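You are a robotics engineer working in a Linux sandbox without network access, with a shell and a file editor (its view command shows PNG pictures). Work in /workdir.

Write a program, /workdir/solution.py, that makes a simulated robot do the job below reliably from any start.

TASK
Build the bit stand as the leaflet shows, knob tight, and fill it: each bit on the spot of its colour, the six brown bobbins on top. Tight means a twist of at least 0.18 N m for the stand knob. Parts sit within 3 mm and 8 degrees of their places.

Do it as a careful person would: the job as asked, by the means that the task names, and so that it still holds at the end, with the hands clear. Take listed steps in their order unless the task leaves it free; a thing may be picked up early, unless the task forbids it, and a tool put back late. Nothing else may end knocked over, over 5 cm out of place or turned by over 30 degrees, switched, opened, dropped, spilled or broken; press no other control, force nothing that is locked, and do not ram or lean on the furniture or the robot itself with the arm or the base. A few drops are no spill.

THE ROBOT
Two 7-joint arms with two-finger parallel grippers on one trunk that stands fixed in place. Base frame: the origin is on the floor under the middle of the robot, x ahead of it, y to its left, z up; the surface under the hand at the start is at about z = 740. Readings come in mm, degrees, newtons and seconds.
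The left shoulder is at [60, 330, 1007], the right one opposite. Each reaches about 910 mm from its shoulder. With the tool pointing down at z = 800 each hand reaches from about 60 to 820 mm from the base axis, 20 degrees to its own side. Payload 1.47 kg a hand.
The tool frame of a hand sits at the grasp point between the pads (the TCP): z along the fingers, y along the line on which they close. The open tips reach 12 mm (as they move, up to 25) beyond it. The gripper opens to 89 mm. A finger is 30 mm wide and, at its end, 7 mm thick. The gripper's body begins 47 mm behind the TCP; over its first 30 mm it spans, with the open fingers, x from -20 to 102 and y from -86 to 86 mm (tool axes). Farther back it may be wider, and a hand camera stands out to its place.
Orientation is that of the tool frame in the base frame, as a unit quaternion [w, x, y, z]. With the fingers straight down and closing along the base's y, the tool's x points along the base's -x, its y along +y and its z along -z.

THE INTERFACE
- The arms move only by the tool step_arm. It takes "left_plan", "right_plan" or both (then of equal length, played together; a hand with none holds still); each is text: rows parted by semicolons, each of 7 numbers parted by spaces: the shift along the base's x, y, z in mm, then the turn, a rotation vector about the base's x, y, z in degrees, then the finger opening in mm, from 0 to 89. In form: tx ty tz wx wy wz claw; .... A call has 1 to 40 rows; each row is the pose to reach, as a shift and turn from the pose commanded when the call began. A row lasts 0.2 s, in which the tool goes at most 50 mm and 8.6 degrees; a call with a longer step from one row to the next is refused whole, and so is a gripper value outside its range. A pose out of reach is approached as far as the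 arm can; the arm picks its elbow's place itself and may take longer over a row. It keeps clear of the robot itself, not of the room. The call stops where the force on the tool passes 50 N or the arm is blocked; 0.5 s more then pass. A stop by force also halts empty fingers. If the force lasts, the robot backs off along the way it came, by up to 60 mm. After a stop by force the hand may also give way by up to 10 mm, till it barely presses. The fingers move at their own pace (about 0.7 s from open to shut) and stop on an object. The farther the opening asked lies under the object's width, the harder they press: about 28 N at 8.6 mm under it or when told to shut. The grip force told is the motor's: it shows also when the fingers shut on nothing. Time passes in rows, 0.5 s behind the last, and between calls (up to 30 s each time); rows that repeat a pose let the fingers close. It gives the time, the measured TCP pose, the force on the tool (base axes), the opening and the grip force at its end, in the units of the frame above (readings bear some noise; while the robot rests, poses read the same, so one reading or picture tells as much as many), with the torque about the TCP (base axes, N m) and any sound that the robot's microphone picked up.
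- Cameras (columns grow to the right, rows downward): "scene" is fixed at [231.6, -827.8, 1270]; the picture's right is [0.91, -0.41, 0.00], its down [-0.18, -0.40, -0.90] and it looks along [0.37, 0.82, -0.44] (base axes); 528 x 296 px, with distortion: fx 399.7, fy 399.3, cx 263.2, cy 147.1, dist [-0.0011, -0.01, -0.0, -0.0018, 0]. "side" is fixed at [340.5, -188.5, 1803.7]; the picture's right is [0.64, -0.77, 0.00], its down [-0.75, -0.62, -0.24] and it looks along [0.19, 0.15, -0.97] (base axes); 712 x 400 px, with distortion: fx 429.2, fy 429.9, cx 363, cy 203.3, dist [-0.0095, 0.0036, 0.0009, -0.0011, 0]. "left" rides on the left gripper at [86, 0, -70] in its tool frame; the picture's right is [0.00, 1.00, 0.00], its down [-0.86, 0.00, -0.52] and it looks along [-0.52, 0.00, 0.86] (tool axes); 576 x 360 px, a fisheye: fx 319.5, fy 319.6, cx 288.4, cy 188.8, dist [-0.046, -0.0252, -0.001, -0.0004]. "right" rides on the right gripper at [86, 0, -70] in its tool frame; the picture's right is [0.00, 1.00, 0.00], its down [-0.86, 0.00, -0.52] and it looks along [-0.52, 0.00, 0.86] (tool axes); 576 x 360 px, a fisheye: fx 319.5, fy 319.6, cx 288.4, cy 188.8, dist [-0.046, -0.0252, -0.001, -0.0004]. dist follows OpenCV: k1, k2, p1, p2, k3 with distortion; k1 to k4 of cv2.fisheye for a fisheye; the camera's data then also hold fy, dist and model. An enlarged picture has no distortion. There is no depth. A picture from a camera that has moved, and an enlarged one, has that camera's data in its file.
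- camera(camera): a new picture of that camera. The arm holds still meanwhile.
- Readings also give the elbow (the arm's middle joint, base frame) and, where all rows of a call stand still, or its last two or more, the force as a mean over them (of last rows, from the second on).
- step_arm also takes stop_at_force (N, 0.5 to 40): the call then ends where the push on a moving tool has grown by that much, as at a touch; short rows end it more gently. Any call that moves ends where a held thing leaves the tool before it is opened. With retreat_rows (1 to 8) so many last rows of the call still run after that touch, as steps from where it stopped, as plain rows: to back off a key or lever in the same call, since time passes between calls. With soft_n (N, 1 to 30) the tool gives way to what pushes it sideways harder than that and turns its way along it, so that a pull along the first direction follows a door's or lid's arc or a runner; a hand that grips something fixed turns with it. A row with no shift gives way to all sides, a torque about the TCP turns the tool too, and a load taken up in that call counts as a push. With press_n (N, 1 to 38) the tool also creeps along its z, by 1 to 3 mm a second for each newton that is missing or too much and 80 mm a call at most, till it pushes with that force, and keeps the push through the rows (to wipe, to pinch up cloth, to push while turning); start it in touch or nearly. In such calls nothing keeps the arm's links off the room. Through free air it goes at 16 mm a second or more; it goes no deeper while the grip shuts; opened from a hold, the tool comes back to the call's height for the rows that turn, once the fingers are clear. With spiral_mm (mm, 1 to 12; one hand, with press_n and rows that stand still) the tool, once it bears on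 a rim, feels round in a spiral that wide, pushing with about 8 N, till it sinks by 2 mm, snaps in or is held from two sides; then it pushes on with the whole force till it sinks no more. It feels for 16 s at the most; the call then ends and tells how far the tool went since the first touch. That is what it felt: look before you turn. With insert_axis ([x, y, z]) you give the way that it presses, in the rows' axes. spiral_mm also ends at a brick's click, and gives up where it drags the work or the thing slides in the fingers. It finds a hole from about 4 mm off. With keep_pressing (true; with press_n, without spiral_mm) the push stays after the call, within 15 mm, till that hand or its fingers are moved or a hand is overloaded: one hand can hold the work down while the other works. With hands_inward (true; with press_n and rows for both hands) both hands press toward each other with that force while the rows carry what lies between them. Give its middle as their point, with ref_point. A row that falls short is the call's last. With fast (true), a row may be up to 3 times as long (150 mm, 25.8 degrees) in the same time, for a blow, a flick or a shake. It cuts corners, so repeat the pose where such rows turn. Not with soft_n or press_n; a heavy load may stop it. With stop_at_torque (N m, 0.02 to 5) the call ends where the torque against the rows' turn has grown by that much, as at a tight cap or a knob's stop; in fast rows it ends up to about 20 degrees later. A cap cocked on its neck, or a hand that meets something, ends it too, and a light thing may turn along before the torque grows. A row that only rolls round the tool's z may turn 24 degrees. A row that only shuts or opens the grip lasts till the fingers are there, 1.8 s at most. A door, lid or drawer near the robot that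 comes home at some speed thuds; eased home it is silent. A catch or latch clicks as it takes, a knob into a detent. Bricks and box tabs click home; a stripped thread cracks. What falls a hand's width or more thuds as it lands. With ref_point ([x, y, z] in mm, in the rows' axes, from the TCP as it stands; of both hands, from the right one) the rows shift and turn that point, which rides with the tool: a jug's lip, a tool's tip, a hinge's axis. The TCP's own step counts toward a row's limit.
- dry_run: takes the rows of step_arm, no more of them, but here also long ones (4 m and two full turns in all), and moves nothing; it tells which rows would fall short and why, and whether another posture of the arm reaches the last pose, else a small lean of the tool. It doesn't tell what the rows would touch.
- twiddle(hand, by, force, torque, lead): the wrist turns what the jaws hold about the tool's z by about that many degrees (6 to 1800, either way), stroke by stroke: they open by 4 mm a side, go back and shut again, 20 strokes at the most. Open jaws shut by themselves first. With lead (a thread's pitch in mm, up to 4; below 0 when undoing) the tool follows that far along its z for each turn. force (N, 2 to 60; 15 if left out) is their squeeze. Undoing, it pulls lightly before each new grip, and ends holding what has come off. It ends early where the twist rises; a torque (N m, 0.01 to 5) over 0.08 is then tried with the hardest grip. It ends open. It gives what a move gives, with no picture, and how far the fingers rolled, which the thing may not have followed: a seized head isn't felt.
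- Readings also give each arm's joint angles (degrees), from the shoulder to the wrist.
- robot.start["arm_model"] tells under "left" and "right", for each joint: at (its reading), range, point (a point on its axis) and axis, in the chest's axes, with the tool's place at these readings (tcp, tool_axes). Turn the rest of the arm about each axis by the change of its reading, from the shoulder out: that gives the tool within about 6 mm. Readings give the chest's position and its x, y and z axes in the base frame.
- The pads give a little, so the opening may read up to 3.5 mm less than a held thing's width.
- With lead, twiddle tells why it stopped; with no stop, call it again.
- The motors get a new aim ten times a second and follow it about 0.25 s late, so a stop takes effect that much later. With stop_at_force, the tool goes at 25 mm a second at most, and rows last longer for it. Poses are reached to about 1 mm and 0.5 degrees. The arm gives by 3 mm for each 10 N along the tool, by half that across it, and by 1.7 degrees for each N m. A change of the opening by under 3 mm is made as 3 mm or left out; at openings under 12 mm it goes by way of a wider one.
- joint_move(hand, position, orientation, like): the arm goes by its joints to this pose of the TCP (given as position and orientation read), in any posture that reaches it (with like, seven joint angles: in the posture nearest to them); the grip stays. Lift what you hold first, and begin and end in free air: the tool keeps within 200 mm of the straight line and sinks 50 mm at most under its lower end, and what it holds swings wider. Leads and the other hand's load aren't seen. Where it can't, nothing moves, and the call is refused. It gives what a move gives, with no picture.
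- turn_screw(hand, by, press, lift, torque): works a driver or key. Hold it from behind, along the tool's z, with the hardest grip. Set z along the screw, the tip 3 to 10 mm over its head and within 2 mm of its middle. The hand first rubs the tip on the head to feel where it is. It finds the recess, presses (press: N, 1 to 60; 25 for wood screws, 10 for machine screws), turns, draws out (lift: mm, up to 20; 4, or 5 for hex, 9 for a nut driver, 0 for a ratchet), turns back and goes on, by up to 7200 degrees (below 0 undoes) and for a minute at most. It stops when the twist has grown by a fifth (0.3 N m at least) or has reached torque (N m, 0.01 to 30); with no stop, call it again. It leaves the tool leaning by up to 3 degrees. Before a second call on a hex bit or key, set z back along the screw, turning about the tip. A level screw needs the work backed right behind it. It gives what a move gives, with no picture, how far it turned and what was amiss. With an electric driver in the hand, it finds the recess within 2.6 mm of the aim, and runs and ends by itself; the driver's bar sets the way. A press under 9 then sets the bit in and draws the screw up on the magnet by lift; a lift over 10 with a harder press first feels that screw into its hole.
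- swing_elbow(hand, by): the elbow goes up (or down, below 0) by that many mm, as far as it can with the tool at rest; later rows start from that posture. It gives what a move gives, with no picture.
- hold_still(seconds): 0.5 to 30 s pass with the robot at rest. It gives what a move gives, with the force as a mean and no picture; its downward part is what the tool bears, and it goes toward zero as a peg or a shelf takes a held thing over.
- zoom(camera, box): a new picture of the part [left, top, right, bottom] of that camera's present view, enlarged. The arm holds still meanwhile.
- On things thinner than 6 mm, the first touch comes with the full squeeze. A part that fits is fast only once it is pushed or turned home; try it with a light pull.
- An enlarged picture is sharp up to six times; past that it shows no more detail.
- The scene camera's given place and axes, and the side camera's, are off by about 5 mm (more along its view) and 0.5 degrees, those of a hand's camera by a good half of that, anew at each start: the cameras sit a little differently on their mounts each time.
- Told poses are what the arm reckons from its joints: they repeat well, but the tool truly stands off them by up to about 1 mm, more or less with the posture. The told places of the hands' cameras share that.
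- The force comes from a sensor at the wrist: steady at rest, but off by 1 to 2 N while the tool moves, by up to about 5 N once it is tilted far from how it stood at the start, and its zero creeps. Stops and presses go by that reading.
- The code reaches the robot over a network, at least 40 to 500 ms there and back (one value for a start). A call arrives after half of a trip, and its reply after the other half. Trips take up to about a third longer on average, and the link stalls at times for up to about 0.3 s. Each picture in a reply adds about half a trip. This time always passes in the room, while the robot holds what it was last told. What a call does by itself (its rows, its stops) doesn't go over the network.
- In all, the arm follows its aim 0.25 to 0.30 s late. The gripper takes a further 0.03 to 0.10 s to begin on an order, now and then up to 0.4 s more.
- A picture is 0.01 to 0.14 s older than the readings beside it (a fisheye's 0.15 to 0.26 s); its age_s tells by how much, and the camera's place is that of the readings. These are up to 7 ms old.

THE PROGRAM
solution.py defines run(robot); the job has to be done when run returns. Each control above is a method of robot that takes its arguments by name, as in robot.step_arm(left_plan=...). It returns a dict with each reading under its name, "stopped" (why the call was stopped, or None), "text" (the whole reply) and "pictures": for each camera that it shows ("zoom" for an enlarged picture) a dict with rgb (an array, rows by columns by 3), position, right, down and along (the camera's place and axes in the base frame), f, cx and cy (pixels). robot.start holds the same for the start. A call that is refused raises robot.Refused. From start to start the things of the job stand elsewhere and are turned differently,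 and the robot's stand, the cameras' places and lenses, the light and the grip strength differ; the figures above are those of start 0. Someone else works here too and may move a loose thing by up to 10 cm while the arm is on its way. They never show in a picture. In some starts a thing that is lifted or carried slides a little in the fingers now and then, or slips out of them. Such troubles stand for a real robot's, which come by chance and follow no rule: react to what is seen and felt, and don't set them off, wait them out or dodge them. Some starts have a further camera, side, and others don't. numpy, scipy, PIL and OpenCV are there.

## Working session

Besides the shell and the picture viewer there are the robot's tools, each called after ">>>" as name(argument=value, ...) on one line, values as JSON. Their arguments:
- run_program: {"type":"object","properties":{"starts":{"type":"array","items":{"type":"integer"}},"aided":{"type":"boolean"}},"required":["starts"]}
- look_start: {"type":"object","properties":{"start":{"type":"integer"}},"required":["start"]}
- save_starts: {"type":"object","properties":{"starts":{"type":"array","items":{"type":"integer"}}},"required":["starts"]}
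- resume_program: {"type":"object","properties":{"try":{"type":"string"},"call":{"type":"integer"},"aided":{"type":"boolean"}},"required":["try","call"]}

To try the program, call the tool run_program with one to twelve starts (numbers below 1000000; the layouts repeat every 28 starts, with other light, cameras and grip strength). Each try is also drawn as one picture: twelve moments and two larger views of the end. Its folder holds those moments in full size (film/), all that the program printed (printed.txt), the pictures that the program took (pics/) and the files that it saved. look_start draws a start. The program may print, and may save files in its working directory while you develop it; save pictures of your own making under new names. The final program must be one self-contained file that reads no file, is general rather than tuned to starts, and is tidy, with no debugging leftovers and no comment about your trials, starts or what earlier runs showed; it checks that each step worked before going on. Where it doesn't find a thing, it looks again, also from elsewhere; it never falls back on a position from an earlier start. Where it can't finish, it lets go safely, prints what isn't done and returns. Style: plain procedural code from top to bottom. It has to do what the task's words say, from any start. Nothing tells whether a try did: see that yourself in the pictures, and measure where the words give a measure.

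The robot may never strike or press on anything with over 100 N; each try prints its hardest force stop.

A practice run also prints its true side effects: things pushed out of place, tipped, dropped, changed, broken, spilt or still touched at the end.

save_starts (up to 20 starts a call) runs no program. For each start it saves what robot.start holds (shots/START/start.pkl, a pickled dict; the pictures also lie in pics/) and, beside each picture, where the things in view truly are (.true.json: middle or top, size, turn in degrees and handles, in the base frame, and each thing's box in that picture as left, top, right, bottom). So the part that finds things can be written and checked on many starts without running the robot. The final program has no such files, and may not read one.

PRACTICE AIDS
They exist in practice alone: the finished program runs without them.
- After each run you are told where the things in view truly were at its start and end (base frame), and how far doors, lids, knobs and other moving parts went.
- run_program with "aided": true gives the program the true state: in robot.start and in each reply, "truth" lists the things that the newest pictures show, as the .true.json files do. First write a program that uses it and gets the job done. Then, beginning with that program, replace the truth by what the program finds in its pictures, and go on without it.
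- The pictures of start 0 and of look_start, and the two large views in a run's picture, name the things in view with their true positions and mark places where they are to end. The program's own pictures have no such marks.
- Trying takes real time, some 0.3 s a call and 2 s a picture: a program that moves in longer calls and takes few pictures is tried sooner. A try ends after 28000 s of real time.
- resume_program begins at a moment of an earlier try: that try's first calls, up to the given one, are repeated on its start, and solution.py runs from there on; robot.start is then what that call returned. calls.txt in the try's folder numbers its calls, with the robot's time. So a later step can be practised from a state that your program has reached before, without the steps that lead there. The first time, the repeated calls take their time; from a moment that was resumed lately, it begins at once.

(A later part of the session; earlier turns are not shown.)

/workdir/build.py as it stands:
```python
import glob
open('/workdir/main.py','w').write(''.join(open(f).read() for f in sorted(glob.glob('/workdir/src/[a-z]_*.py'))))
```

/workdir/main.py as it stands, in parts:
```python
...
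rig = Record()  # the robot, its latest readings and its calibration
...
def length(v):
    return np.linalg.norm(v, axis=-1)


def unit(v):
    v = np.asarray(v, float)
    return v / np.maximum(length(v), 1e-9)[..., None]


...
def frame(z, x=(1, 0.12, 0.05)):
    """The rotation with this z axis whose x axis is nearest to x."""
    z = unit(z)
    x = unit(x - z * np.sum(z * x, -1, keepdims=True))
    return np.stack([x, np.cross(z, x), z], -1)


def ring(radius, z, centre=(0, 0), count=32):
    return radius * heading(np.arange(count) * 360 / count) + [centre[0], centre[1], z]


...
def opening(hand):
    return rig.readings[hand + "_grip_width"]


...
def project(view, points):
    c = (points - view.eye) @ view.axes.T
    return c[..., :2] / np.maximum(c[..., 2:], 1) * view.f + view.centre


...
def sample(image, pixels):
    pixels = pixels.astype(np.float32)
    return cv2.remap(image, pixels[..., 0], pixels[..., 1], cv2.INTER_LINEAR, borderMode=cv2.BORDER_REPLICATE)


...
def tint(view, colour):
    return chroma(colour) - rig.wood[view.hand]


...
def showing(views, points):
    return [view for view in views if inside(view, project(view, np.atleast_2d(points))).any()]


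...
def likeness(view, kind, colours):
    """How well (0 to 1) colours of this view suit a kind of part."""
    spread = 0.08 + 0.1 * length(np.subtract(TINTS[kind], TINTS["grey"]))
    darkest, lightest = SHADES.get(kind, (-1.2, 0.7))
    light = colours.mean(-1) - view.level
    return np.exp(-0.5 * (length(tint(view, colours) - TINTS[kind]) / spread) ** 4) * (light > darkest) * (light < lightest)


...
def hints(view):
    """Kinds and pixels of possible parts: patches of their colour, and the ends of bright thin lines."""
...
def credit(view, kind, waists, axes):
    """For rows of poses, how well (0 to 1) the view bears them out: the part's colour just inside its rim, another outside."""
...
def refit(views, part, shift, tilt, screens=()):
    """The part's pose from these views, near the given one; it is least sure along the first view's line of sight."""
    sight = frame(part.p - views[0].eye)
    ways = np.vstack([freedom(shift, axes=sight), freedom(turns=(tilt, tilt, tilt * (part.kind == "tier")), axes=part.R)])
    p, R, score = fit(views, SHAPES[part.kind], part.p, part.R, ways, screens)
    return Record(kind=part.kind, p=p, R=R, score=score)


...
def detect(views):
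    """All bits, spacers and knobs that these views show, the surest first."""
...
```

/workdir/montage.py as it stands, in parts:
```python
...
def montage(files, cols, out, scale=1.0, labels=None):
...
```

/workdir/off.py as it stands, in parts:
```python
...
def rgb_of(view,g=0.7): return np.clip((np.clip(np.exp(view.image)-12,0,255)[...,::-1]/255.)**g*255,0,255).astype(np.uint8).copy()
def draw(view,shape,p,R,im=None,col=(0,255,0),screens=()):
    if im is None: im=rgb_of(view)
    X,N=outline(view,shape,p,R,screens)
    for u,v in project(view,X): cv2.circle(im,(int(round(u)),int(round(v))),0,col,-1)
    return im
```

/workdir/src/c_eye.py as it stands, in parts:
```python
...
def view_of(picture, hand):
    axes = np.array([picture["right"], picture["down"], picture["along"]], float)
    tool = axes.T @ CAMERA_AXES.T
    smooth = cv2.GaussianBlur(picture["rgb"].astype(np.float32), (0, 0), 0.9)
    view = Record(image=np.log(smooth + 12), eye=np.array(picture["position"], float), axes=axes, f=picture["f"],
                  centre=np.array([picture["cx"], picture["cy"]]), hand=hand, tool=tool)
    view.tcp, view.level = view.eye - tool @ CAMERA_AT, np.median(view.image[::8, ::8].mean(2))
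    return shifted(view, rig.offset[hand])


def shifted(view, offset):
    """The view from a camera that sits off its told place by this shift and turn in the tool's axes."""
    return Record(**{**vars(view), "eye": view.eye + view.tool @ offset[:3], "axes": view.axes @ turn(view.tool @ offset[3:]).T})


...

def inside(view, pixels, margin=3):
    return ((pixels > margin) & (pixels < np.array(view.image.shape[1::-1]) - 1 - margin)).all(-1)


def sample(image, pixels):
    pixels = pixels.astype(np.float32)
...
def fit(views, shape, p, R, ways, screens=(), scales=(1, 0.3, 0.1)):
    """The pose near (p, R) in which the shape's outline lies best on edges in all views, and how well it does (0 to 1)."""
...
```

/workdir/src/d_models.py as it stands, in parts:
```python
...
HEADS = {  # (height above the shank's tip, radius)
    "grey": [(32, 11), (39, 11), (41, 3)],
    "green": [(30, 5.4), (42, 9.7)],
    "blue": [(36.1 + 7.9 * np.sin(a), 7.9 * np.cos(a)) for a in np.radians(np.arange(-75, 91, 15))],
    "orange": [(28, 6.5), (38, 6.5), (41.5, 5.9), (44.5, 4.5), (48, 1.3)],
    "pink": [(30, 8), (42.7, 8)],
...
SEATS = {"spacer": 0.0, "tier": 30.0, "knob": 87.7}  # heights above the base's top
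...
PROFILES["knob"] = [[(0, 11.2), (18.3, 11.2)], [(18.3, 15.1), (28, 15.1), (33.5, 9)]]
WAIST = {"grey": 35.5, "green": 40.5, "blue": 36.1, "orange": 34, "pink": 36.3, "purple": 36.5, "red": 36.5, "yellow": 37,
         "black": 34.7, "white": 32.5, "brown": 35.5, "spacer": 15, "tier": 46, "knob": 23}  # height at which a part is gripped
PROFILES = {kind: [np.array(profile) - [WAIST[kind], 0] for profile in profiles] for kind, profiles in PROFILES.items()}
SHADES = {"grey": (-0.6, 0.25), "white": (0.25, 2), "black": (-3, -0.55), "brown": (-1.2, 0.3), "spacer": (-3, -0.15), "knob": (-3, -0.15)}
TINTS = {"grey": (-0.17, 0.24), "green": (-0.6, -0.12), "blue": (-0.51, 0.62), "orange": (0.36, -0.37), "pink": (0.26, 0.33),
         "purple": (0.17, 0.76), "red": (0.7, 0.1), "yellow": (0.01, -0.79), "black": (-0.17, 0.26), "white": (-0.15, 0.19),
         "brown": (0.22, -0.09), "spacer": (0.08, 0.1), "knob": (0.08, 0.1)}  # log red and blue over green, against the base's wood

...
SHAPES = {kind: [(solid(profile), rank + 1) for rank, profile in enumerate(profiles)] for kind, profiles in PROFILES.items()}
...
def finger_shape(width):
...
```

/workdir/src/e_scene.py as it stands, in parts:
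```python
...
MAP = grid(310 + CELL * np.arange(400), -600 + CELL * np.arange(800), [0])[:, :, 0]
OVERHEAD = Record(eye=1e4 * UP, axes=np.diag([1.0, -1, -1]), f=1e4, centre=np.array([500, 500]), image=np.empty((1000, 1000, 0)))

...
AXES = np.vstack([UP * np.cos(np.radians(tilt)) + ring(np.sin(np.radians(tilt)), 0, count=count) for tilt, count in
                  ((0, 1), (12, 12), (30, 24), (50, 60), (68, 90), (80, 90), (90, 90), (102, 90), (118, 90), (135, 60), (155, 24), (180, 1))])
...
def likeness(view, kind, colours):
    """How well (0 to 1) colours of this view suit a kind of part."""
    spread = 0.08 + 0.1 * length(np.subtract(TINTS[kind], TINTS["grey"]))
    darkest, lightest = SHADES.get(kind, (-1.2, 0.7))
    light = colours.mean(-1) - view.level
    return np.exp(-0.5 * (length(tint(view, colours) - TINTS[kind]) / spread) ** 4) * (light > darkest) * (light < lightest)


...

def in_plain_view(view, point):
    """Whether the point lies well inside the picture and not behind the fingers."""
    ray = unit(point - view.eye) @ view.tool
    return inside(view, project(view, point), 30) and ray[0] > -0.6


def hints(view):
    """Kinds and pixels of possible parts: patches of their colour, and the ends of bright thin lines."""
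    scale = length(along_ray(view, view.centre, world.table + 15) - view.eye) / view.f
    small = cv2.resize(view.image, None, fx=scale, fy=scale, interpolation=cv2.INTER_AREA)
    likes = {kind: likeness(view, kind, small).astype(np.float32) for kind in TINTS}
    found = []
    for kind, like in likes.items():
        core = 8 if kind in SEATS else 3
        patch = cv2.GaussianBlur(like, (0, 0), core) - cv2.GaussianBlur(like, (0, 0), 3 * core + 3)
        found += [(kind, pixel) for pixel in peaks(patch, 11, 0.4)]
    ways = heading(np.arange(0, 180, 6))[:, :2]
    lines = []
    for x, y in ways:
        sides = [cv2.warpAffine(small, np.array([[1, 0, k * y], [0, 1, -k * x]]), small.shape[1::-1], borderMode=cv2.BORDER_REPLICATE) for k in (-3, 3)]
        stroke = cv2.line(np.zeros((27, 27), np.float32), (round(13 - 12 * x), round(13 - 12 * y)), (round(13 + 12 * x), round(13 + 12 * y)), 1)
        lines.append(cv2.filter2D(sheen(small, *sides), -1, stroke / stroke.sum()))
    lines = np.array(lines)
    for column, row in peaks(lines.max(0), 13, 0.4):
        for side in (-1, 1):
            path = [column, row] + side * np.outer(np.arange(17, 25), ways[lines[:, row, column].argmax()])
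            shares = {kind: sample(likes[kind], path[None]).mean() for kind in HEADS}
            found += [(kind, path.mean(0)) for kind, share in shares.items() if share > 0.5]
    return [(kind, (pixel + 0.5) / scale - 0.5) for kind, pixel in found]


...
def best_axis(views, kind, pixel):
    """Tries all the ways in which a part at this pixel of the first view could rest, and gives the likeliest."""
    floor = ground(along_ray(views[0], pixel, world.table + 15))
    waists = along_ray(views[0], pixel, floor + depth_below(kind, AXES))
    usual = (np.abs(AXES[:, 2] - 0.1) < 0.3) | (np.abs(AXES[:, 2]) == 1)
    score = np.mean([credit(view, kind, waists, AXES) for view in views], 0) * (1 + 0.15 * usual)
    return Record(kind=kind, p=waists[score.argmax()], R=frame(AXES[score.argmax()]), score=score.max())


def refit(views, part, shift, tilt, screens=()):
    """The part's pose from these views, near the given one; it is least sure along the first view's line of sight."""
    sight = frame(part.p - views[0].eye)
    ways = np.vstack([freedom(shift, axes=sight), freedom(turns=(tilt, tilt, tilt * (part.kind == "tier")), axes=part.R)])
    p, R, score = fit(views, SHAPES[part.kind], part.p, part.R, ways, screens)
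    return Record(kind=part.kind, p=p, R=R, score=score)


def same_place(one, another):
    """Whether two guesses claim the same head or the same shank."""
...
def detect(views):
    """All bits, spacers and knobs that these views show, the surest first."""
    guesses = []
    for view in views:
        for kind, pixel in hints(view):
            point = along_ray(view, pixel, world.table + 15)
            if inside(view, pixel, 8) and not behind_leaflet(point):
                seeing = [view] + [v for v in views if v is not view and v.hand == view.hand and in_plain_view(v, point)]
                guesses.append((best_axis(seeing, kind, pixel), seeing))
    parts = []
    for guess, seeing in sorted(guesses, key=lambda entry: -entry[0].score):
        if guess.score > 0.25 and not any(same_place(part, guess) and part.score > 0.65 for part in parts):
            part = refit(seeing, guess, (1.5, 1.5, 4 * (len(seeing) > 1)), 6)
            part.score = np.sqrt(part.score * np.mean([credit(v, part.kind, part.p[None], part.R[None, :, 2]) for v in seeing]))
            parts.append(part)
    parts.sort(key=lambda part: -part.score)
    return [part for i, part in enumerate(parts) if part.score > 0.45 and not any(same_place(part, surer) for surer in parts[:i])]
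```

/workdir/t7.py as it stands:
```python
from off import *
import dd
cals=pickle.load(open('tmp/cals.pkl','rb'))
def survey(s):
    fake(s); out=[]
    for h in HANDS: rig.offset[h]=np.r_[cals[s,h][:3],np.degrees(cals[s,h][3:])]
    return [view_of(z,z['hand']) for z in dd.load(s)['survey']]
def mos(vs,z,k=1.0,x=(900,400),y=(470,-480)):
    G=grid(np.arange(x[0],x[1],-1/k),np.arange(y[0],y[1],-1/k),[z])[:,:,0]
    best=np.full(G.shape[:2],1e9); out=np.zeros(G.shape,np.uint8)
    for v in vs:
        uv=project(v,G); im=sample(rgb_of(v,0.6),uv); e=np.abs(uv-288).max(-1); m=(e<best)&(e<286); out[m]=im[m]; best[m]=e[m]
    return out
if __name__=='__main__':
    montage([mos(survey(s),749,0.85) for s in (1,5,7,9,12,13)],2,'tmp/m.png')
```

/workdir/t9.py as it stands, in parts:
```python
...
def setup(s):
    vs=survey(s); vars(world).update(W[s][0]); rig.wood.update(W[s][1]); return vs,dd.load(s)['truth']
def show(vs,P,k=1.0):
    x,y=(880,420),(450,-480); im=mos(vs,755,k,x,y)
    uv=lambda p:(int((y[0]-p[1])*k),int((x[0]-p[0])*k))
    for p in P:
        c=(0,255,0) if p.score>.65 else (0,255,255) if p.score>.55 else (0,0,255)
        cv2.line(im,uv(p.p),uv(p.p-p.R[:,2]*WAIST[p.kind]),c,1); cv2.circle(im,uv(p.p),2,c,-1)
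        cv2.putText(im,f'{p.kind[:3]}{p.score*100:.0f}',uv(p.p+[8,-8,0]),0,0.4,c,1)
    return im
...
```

View /workdir/tmp/m.png

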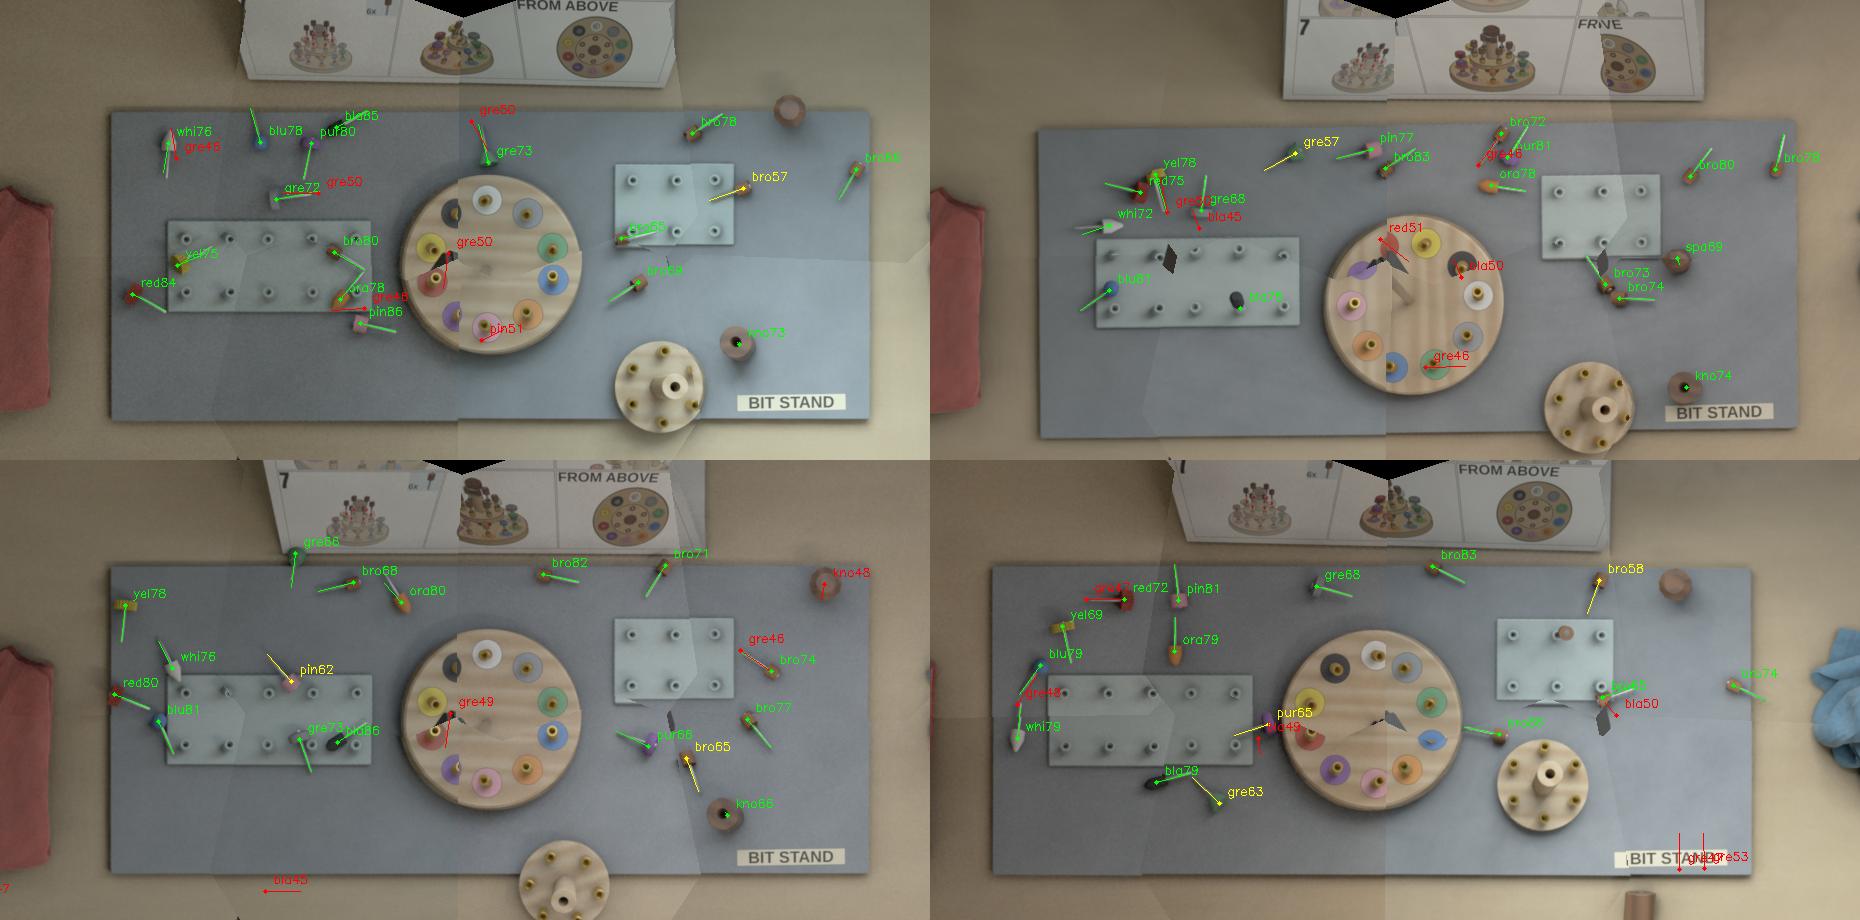

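```bash
cd /workdir; cat > t12.py <<'E'
from t9 import *
ims=[]
for s,g in ((0,[770,-340,770]),(1,[620,-300,765]),(5,[760,-300,770]),(7,None),(9,None),(12,None),(13,None),(5,[433,-258,754])):
    vs,T=setup(s)
    if g is None:
        cv2.imwrite(f'tmp/m{s}.png',show(vs,detect(vs))); continue
    g=np.array(g,float)
    for v in showing(vs,g):
        uv=project(v,g); im=rgb_of(v); c=sample(v.image,(uv+ring(8,0)[:,:2])[None])[0]; print(s,np.median(tint(v,c),0),np.median(c.mean(1))-v.level,likeness(v,'knob',c).mean())
        ims.append(cv2.resize(cv2.getRectSubPix(im,(150,150),tuple(map(float,uv))),None,fx=2,fy=2))
montage(ims,5,'tmp/m.png'); montage([f'tmp/m{s}.png' for s in (7,9,12,13)],2,'tmp/m2.png')
E
python t12.py
```

```text
0 [0.07 0.1 ] -0.17257833 0.8481295391334578
1 [0.05 0.13] -0.4441228 0.7483224894125767
1 [0.11 0.05] -0.34543228 0.773182852966998
5 [0.11 0.07] -0.3109603 0.9161536790092019
5 [ 0.17 -0.03] -0.59513426 0.10101291800365453
5 [ 0.18 -0.07] -0.49905062 0.1001669176749519
```

View /workdir/tmp/m.png

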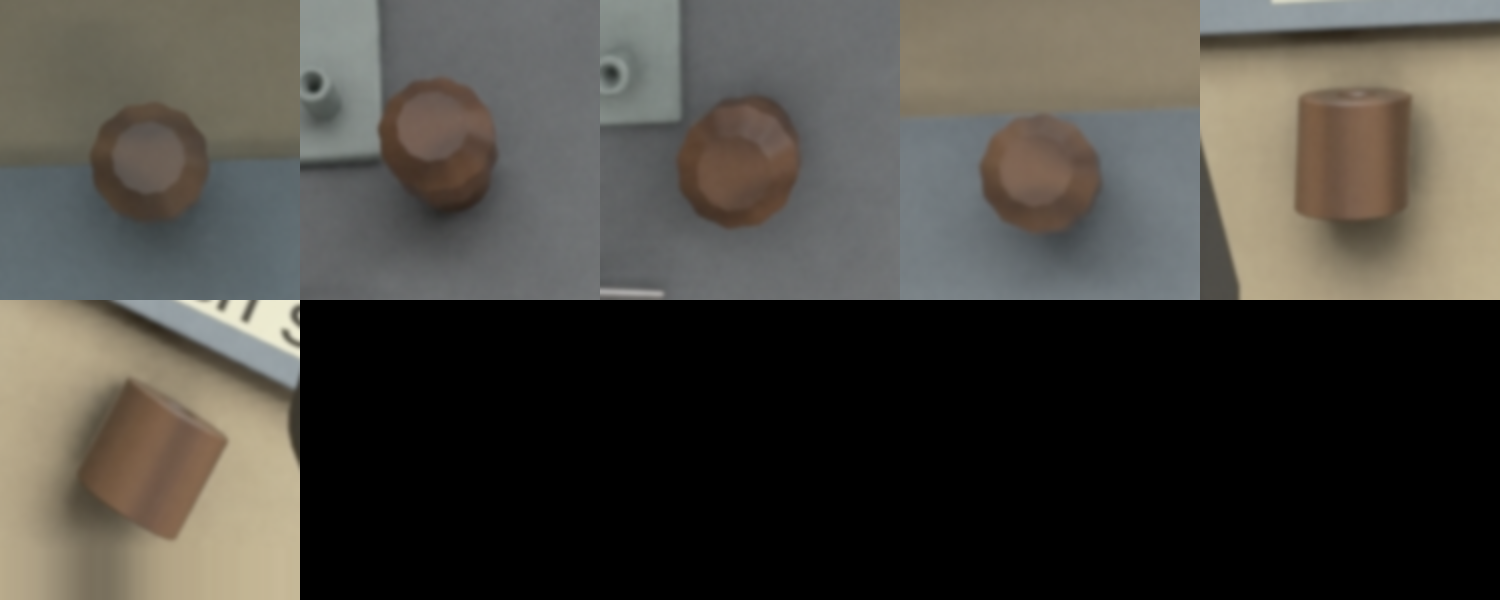

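View /workdir/tmp/m2.png

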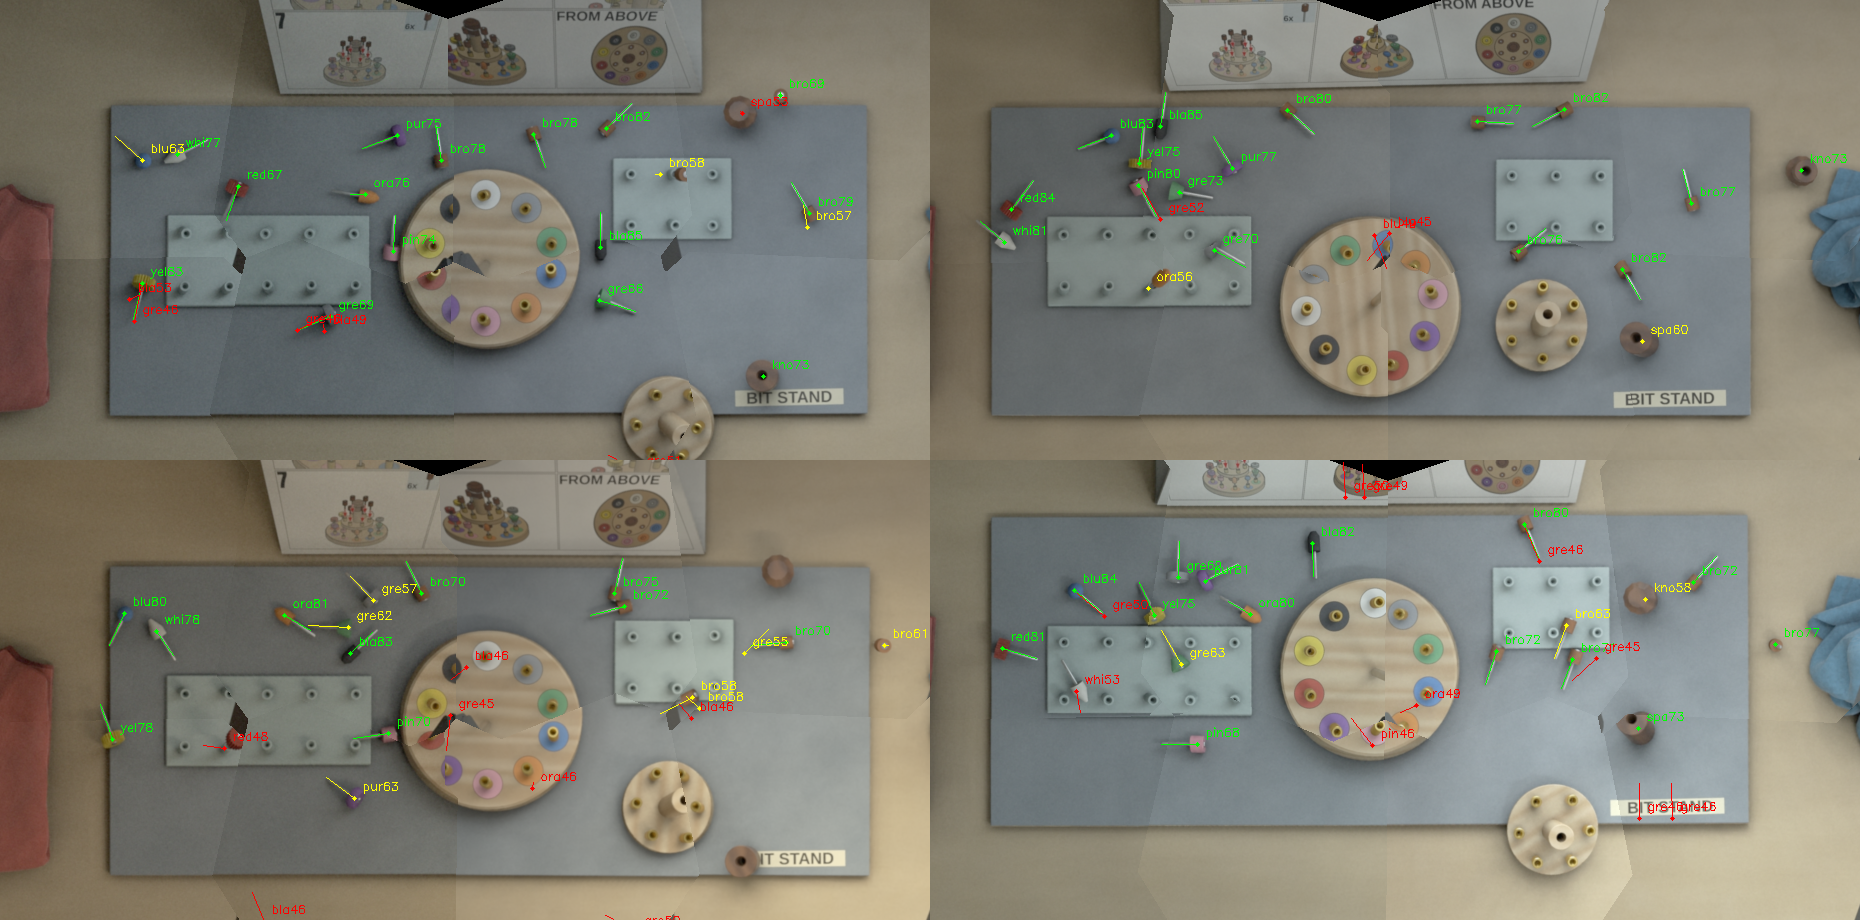

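```bash
cd /workdir; python - <<'E'
s=open('src/c_eye.py').read()
s=s.replace('''    return shifted(view, rig.offset[hand])
''','''    view = shifted(view, rig.offset[hand])
    view.clear = np.ones(smooth.shape[:2], np.uint8)
    for points, _ in finger_shape(opening(hand)):
        back = np.vstack([points, points - [0, 0, 30]]) * [1, 1, 1] + np.sign(points[0, 1]) * np.array([0, 0, 0])
        corners = cv2.convexHull(project(view, view.tcp + back @ tool.T).astype(np.int32))
        cv2.fillConvexPoly(view.clear, corners, 0)
    view.clear = cv2.erode(view.clear, np.ones((7, 7)))
    return view
''')
s=s.replace('''def inside(view, pixels, margin=3):
    return ((pixels > margin) & (pixels < np.array(view.image.shape[1::-1]) - 1 - margin)).all(-1)
''','''def inside(view, pixels, margin=3):
    """Whether pixels lie in the picture and clear of the fingers."""
    nearest = np.clip(pixels, margin, np.array(view.clear.shape[::-1]) - 1 - margin)
    return (nearest == pixels).all(-1) & (view.clear[nearest[..., 1].astype(int), nearest[..., 0].astype(int)] > 0)
''')
s=s.replace("back = np.vstack([points, points - [0, 0, 30]]) * [1, 1, 1] + np.sign(points[0, 1]) * np.array([0, 0, 0])","back = np.vstack([points, points + [0, 10 * np.sign(points[0, 1]), -30]])")
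open('src/c_eye.py','w').write(s)
s=open('src/e_scene.py').read()
s=s.replace("image=np.empty((1000, 1000, 0)))","clear=np.ones((1000, 1000)))")
i=s.index('def in_plain_view'); j=s.index('def hints')
s=s[:i]+s[j:]
s=s.replace("v.hand == view.hand and in_plain_view(v, point)]","v.hand == view.hand and inside(v, project(v, point + ring(18, 0))).all()]")
s=s.replace('''    spread = 0.08 + 0.1 * length(np.subtract(TINTS[kind], TINTS["grey"]))
''','''    spread = 0.15 if kind in SEATS else 0.08 + 0.1 * length(np.subtract(TINTS[kind], TINTS["grey"]))
''')
s=s.replace('''    p, R, score = fit(views, SHAPES[part.kind], part.p, part.R, ways, screens)
''','''    facing = unit(np.mean([view.eye for view in views], 0) - part.p) @ part.R[:, 2]
    rings = [(ring(radius, z - WAIST[part.kind]), 4) for side, z, radius in FACES.get(part.kind, []) if side * facing > 0.4]
    p, R, score = fit(views, SHAPES[part.kind] + rings, part.p, part.R, ways, screens)
''')
s=s.replace("(ring(radius, z - WAIST[part.kind]), 4) for side, z, radius in FACES.get(part.kind, [])","(ring(radius, z - WAIST[part.kind]), 4 + i) for i, (side, z, radius) in enumerate(FACES.get(part.kind, []))")
s=s.replace('''    return Record(kind=kind, p=waists[score.argmax()], R=frame(AXES[score.argmax()]), score=score.max())
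''','''    best = [np.argmax(score * (side * AXES @ AXES[score.argmax()] > 0)) for side in ((1, -1) if kind == "knob" else (1,))]
    return [Record(kind=kind, p=waists[i], R=frame(AXES[i]), score=score[i]) for i in best]
''')
s=s.replace("guesses.append((best_axis(seeing, kind, pixel), seeing))","guesses += [(guess, seeing) for guess in best_axis(seeing, kind, pixel)]")
s=s.replace("if guess.score > 0.25 and not any(same_place(part, guess) and part.score > 0.65 for part in parts):","if guess.score > 0.3 and not any(same_place(part, guess) and part.score > 0.65 and part.kind in HEADS for part in parts):")
open('src/e_scene.py','w').write(s)
s=open('src/d_models.py').read()
s=s.replace('"spacer": (0.08, 0.1), "knob": (0.08, 0.1)}','"spacer": (0.16, 0.03), "knob": (0.16, 0.03)}').replace('"spacer": (-3, -0.15), "knob": (-3, -0.15)','"spacer": (-3, 0.1), "knob": (-3, 0.1)').replace('"brown": (-1.2, 0.3)','"brown": (-1.2, 0.5)')
s=s.replace('WAIST = {','''FACES = {  # circles on the end faces: (the way they face, height, radius)
    "spacer": [(1, 30, 14.5), (1, 30, 5.2), (-1, 0, 14.5), (-1, 0, 5.2)],
    "tier": [(1, 57.7, 10.9), (1, 57.7, 5)],
    "knob": [(1, 33.5, 9), (-1, 0, 11.2), (-1, 0, 4.2)],
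}
WAIST = {''')
open('src/d_models.py','w').write(s)
E
python build.py; python t9.py 0 5 7 9 12 13
```

```text
0 6.1s pin 86/1/3 ora 78/2/11 blu 78/1/1 gre 73/2/4 gre 71/1/3 whi 76/3/27 bla 85/1/2 yel 69/3/2 red 84/1/9 pur 80/1/3 spa 70/3/9 bro 78/2/3 bro 69/2/1 bro 57/1/1  22
5 6.7s pin 82/2/2 ora 82/1/1 blu 79/3/11 MISS green [551. 194. 758.] gre 68/2/4 whi 75/4/21 MISS black [564. 202. 755.] yel 69/1/2 red 72/2/1 pur 64/2/1 spa 70/1/115 bro 83/4/0 bro 58/2/5 bro 70/2/2  20
7 4.9s MISS pink [658.  55. 757.] ora 76/25/62 blu 63/1/9 gre 66/8/12 gre 69/1/1 whi 77/2/3 bla 85/2/1 yel 75/3/1 red 71/4/1 pur 75/2/1 spa 69/2/0 bro 82/2/0 bro 78/2/1 bro 69/28/114  22
9 5.9s pin 80/1/1 ora 66/1/5 blu 83/0/3 gre 74/1/2 gre 68/1/1 whi 83/0/3 bla 85/1/2 yel 75/1/1 red 84/1/1 pur 77/1/2 MISS spacer [ 539. -262.  764.] bro 82/2/1 bro 77/1/3 bro 77/2/8  18
12 5.0s pin 70/2/1 ora 81/3/29 blu 80/2/3 gre 62/1/4 gre 57/4/22 whi 78/6/23 MISS black [702.  83. 755.] yel 78/1/1 MISS red [592. 224. 790.] pur 63/31/111 spa 70/3/9 bro 75/1/2 bro 70/1/6 bro 61/30/114  20
13 5.7s MISS pink [597. 213. 757.] ora 80/6/41 blu 84/2/4 gre 57/4/76 gre 65/6/21 whi 57/3/7 bla 82/4/20 yel 49/8/13 red 81/3/9 pur 81/2/5 spa 51/4/114 bro 72/3/1 bro 80/3/2 bro 72/4/5  24
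```

View /workdir/tmp/m.png

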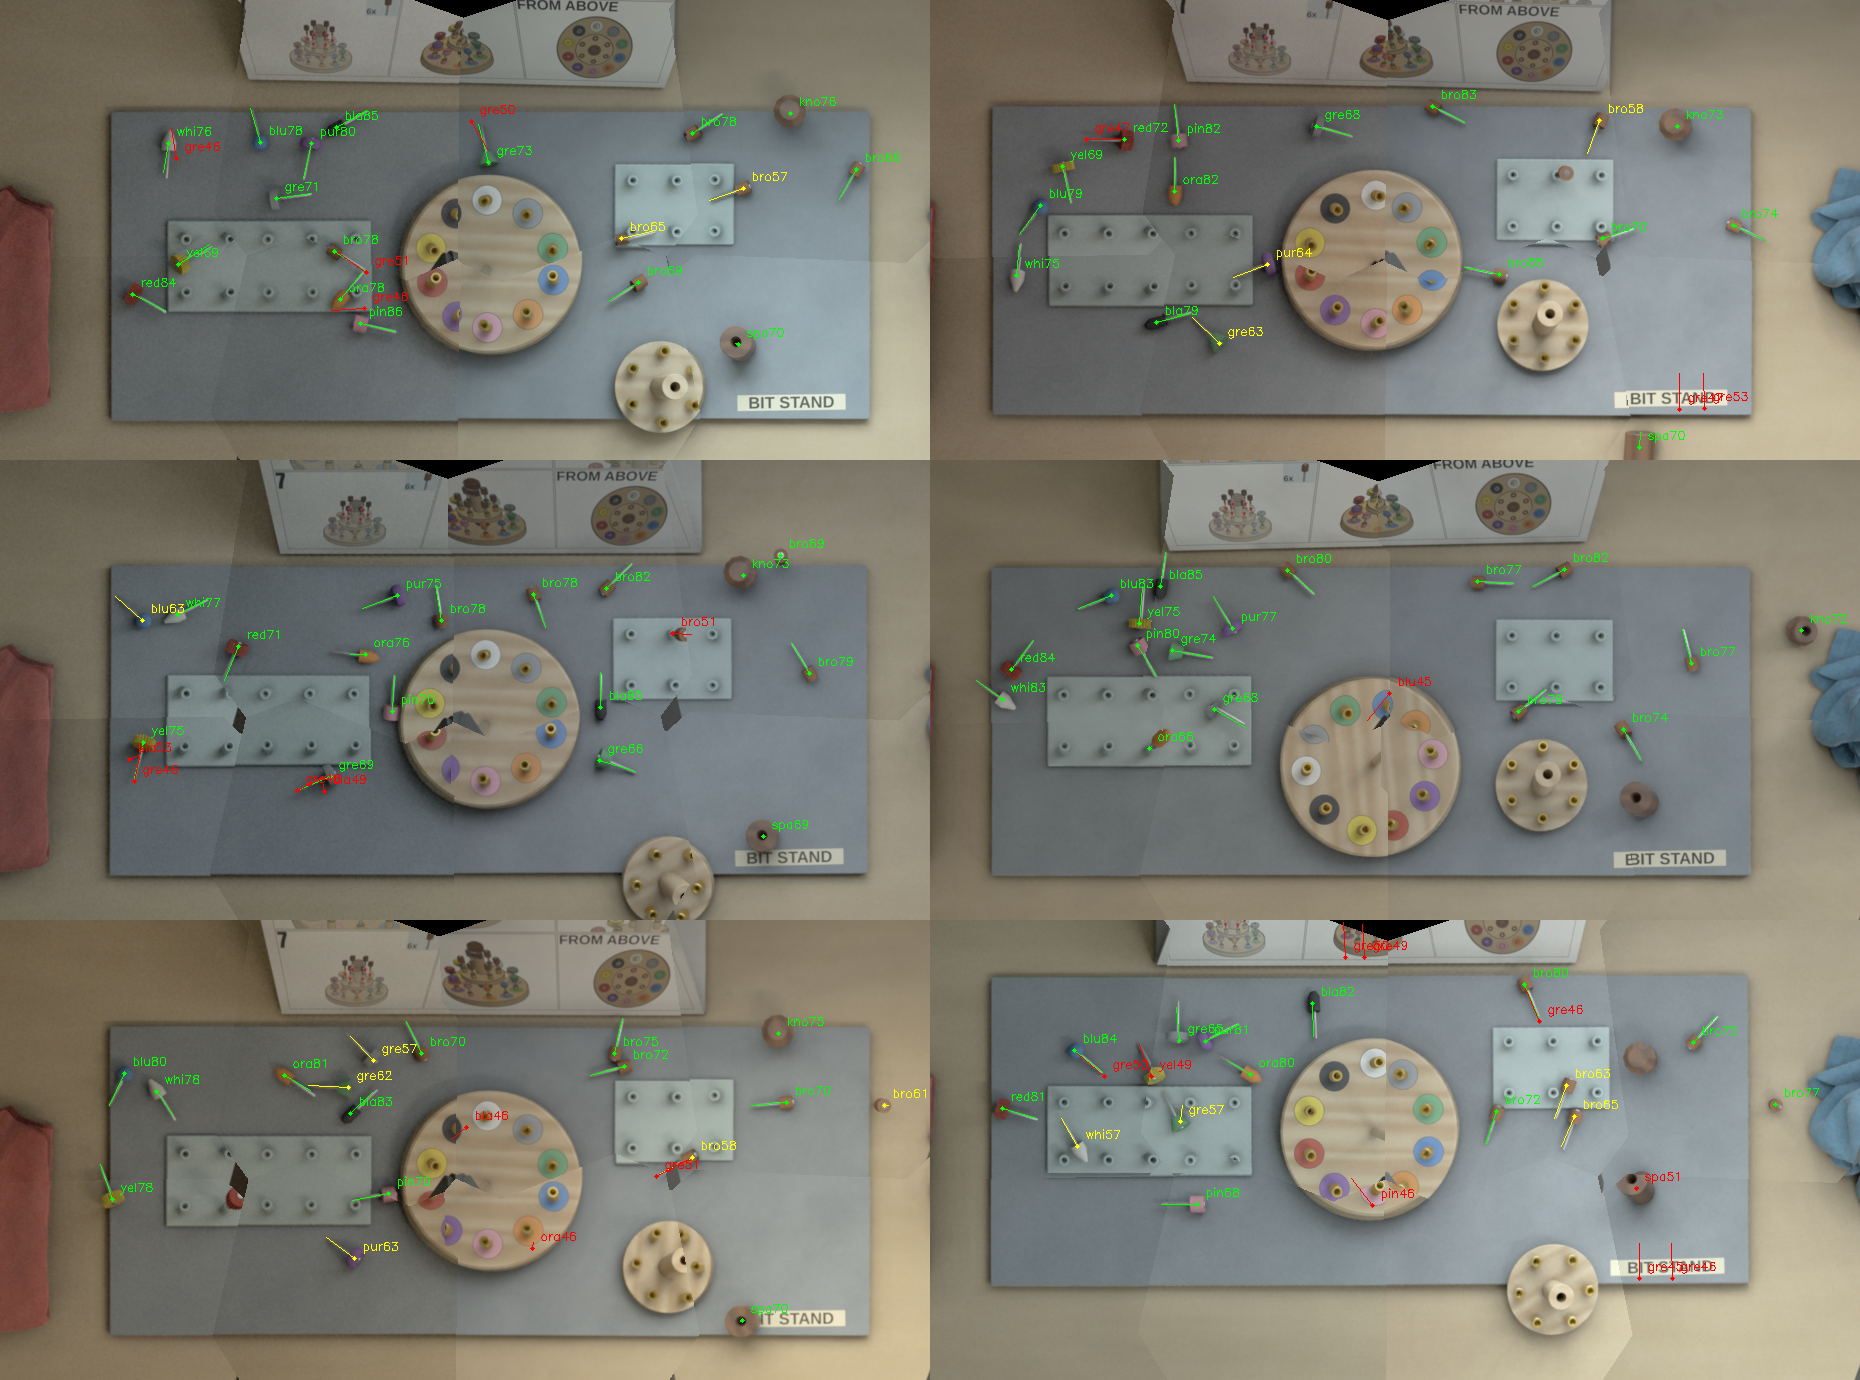

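```bash
cd /workdir; cat > t12.py <<'E'
from t9 import *
ims=[]
for s,k,g in ((9,'spacer',[539,-262,764]),(13,'knob',[743,-262,770]),(5,'brown',[706,-178,788]),(12,'red',[592,224,790]),(13,'spacer',[612,-256,765]),(13,'green',[680,200,760])):
    vs,T=setup(s); g=np.array(g,float)
    for v in vs:
        uv=project(v,g); im=rgb_of(v); im[v.clear==0]//=2
        if (uv<0).any() or (uv>576).any(): continue
        c=sample(v.image,(uv+ring(7,0)[:,:2])[None])[0]; print(s,k,np.median(tint(v,c),0),'%.2f'%(np.median(c.mean(1))-v.level),'%.2f'%likeness(v,k,c).mean())
        for kk,px in hints(v):
            if length(px-uv)<25 and kk==k:
              for a in best_axis([v],kk,px):
                b=refit([v],a,(1.5,1.5,0),6); print('   ',px-uv,'%.2f %.2f %.2f'%(a.score,b.score,credit(v,kk,b.p[None],b.R[None,:,2])[0]),a.R[:,2],b.R[:,2]); draw(v,SHAPES[kk],b.p,b.R,im)
        ims.append(cv2.resize(cv2.getRectSubPix(im,(150,150),tuple(map(float,uv))),None,fx=2,fy=2))
montage(ims,5,'tmp/m.png')
E
python t12.py
```

```text
9 spacer [0.08 0.1 ] -0.59 0.69
    [-5.69  0.4 ] 0.37 0.71 0.56 [ 0.21  0.37 -0.91] [ 0.13  0.31 -0.94]
9 spacer [0.05 0.13] -0.40 0.56
13 knob [0.11 0.06] -0.34 0.98
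    [2.3  7.33] 0.48 0.51 0.67 [ 0.11  0.41 -0.91] [ 0.23  0.32 -0.92]
    [2.3  7.33] 0.44 0.37 0.33 [-0.67  0.64  0.37] [-0.65  0.64  0.41]
13 knob [0.1  0.07] -0.40 0.95
    [20.88  8.82] 0.45 0.67 0.24 [0. 0. 1.] [ 0.03 -0.2   0.98]
    [20.88  8.82] 0.35 0.51 0.23 [ 0.07 -0.7  -0.71] [ 0.18 -0.82 -0.54]
5 brown [ 0.15 -0.  ] -0.15 0.55
12 red [0.51 0.15] -0.25 0.48
    [-12.43   6.4 ] 0.36 0.34 0.28 [-0.44  0.76 -0.47] [-0.35  0.84 -0.42]
12 red [0.08 0.15] -0.59 0.34
    [-11.48   1.98] 0.37 0.00 0.32 [0.44 0.9  0.  ] [0.44 0.9  0.  ]
13 spacer [0.08 0.09] -0.55 0.73
    [ 0.26 -1.46] 0.36 0.57 0.41 [ 0.61  0.35 -0.71] [ 0.57  0.43 -0.7 ]
13 spacer [0.09 0.07] -0.82 0.92
    [3.06 2.87] 0.52 0.66 0.44 [ 0.35 -0.35  0.87] [ 0.25 -0.24  0.94]
13 green [-0.59 -0.11] -0.40 0.84
    [-4.99  0.17] 0.43 0.32 0.32 [0.95 0.27 0.17] [0.94 0.29 0.16]
13 green [-0.62 -0.11] -0.26 1.00
    [0.03 2.06] 0.46 0.57 0.56 [-0.41  0.11 -0.91] [-0.41  0.05 -0.91]
13 green [-0.61 -0.12] -0.30 1.00
    [-0.78  4.1 ] 0.52 0.65 0.46 [0.37 0.93 0.  ] [ 0.32  0.94 -0.07]
    [3.34 7.31] 0.57 0.65 0.52 [-0.47 -0.53 -0.71] [-0.47 -0.55 -0.69]
```

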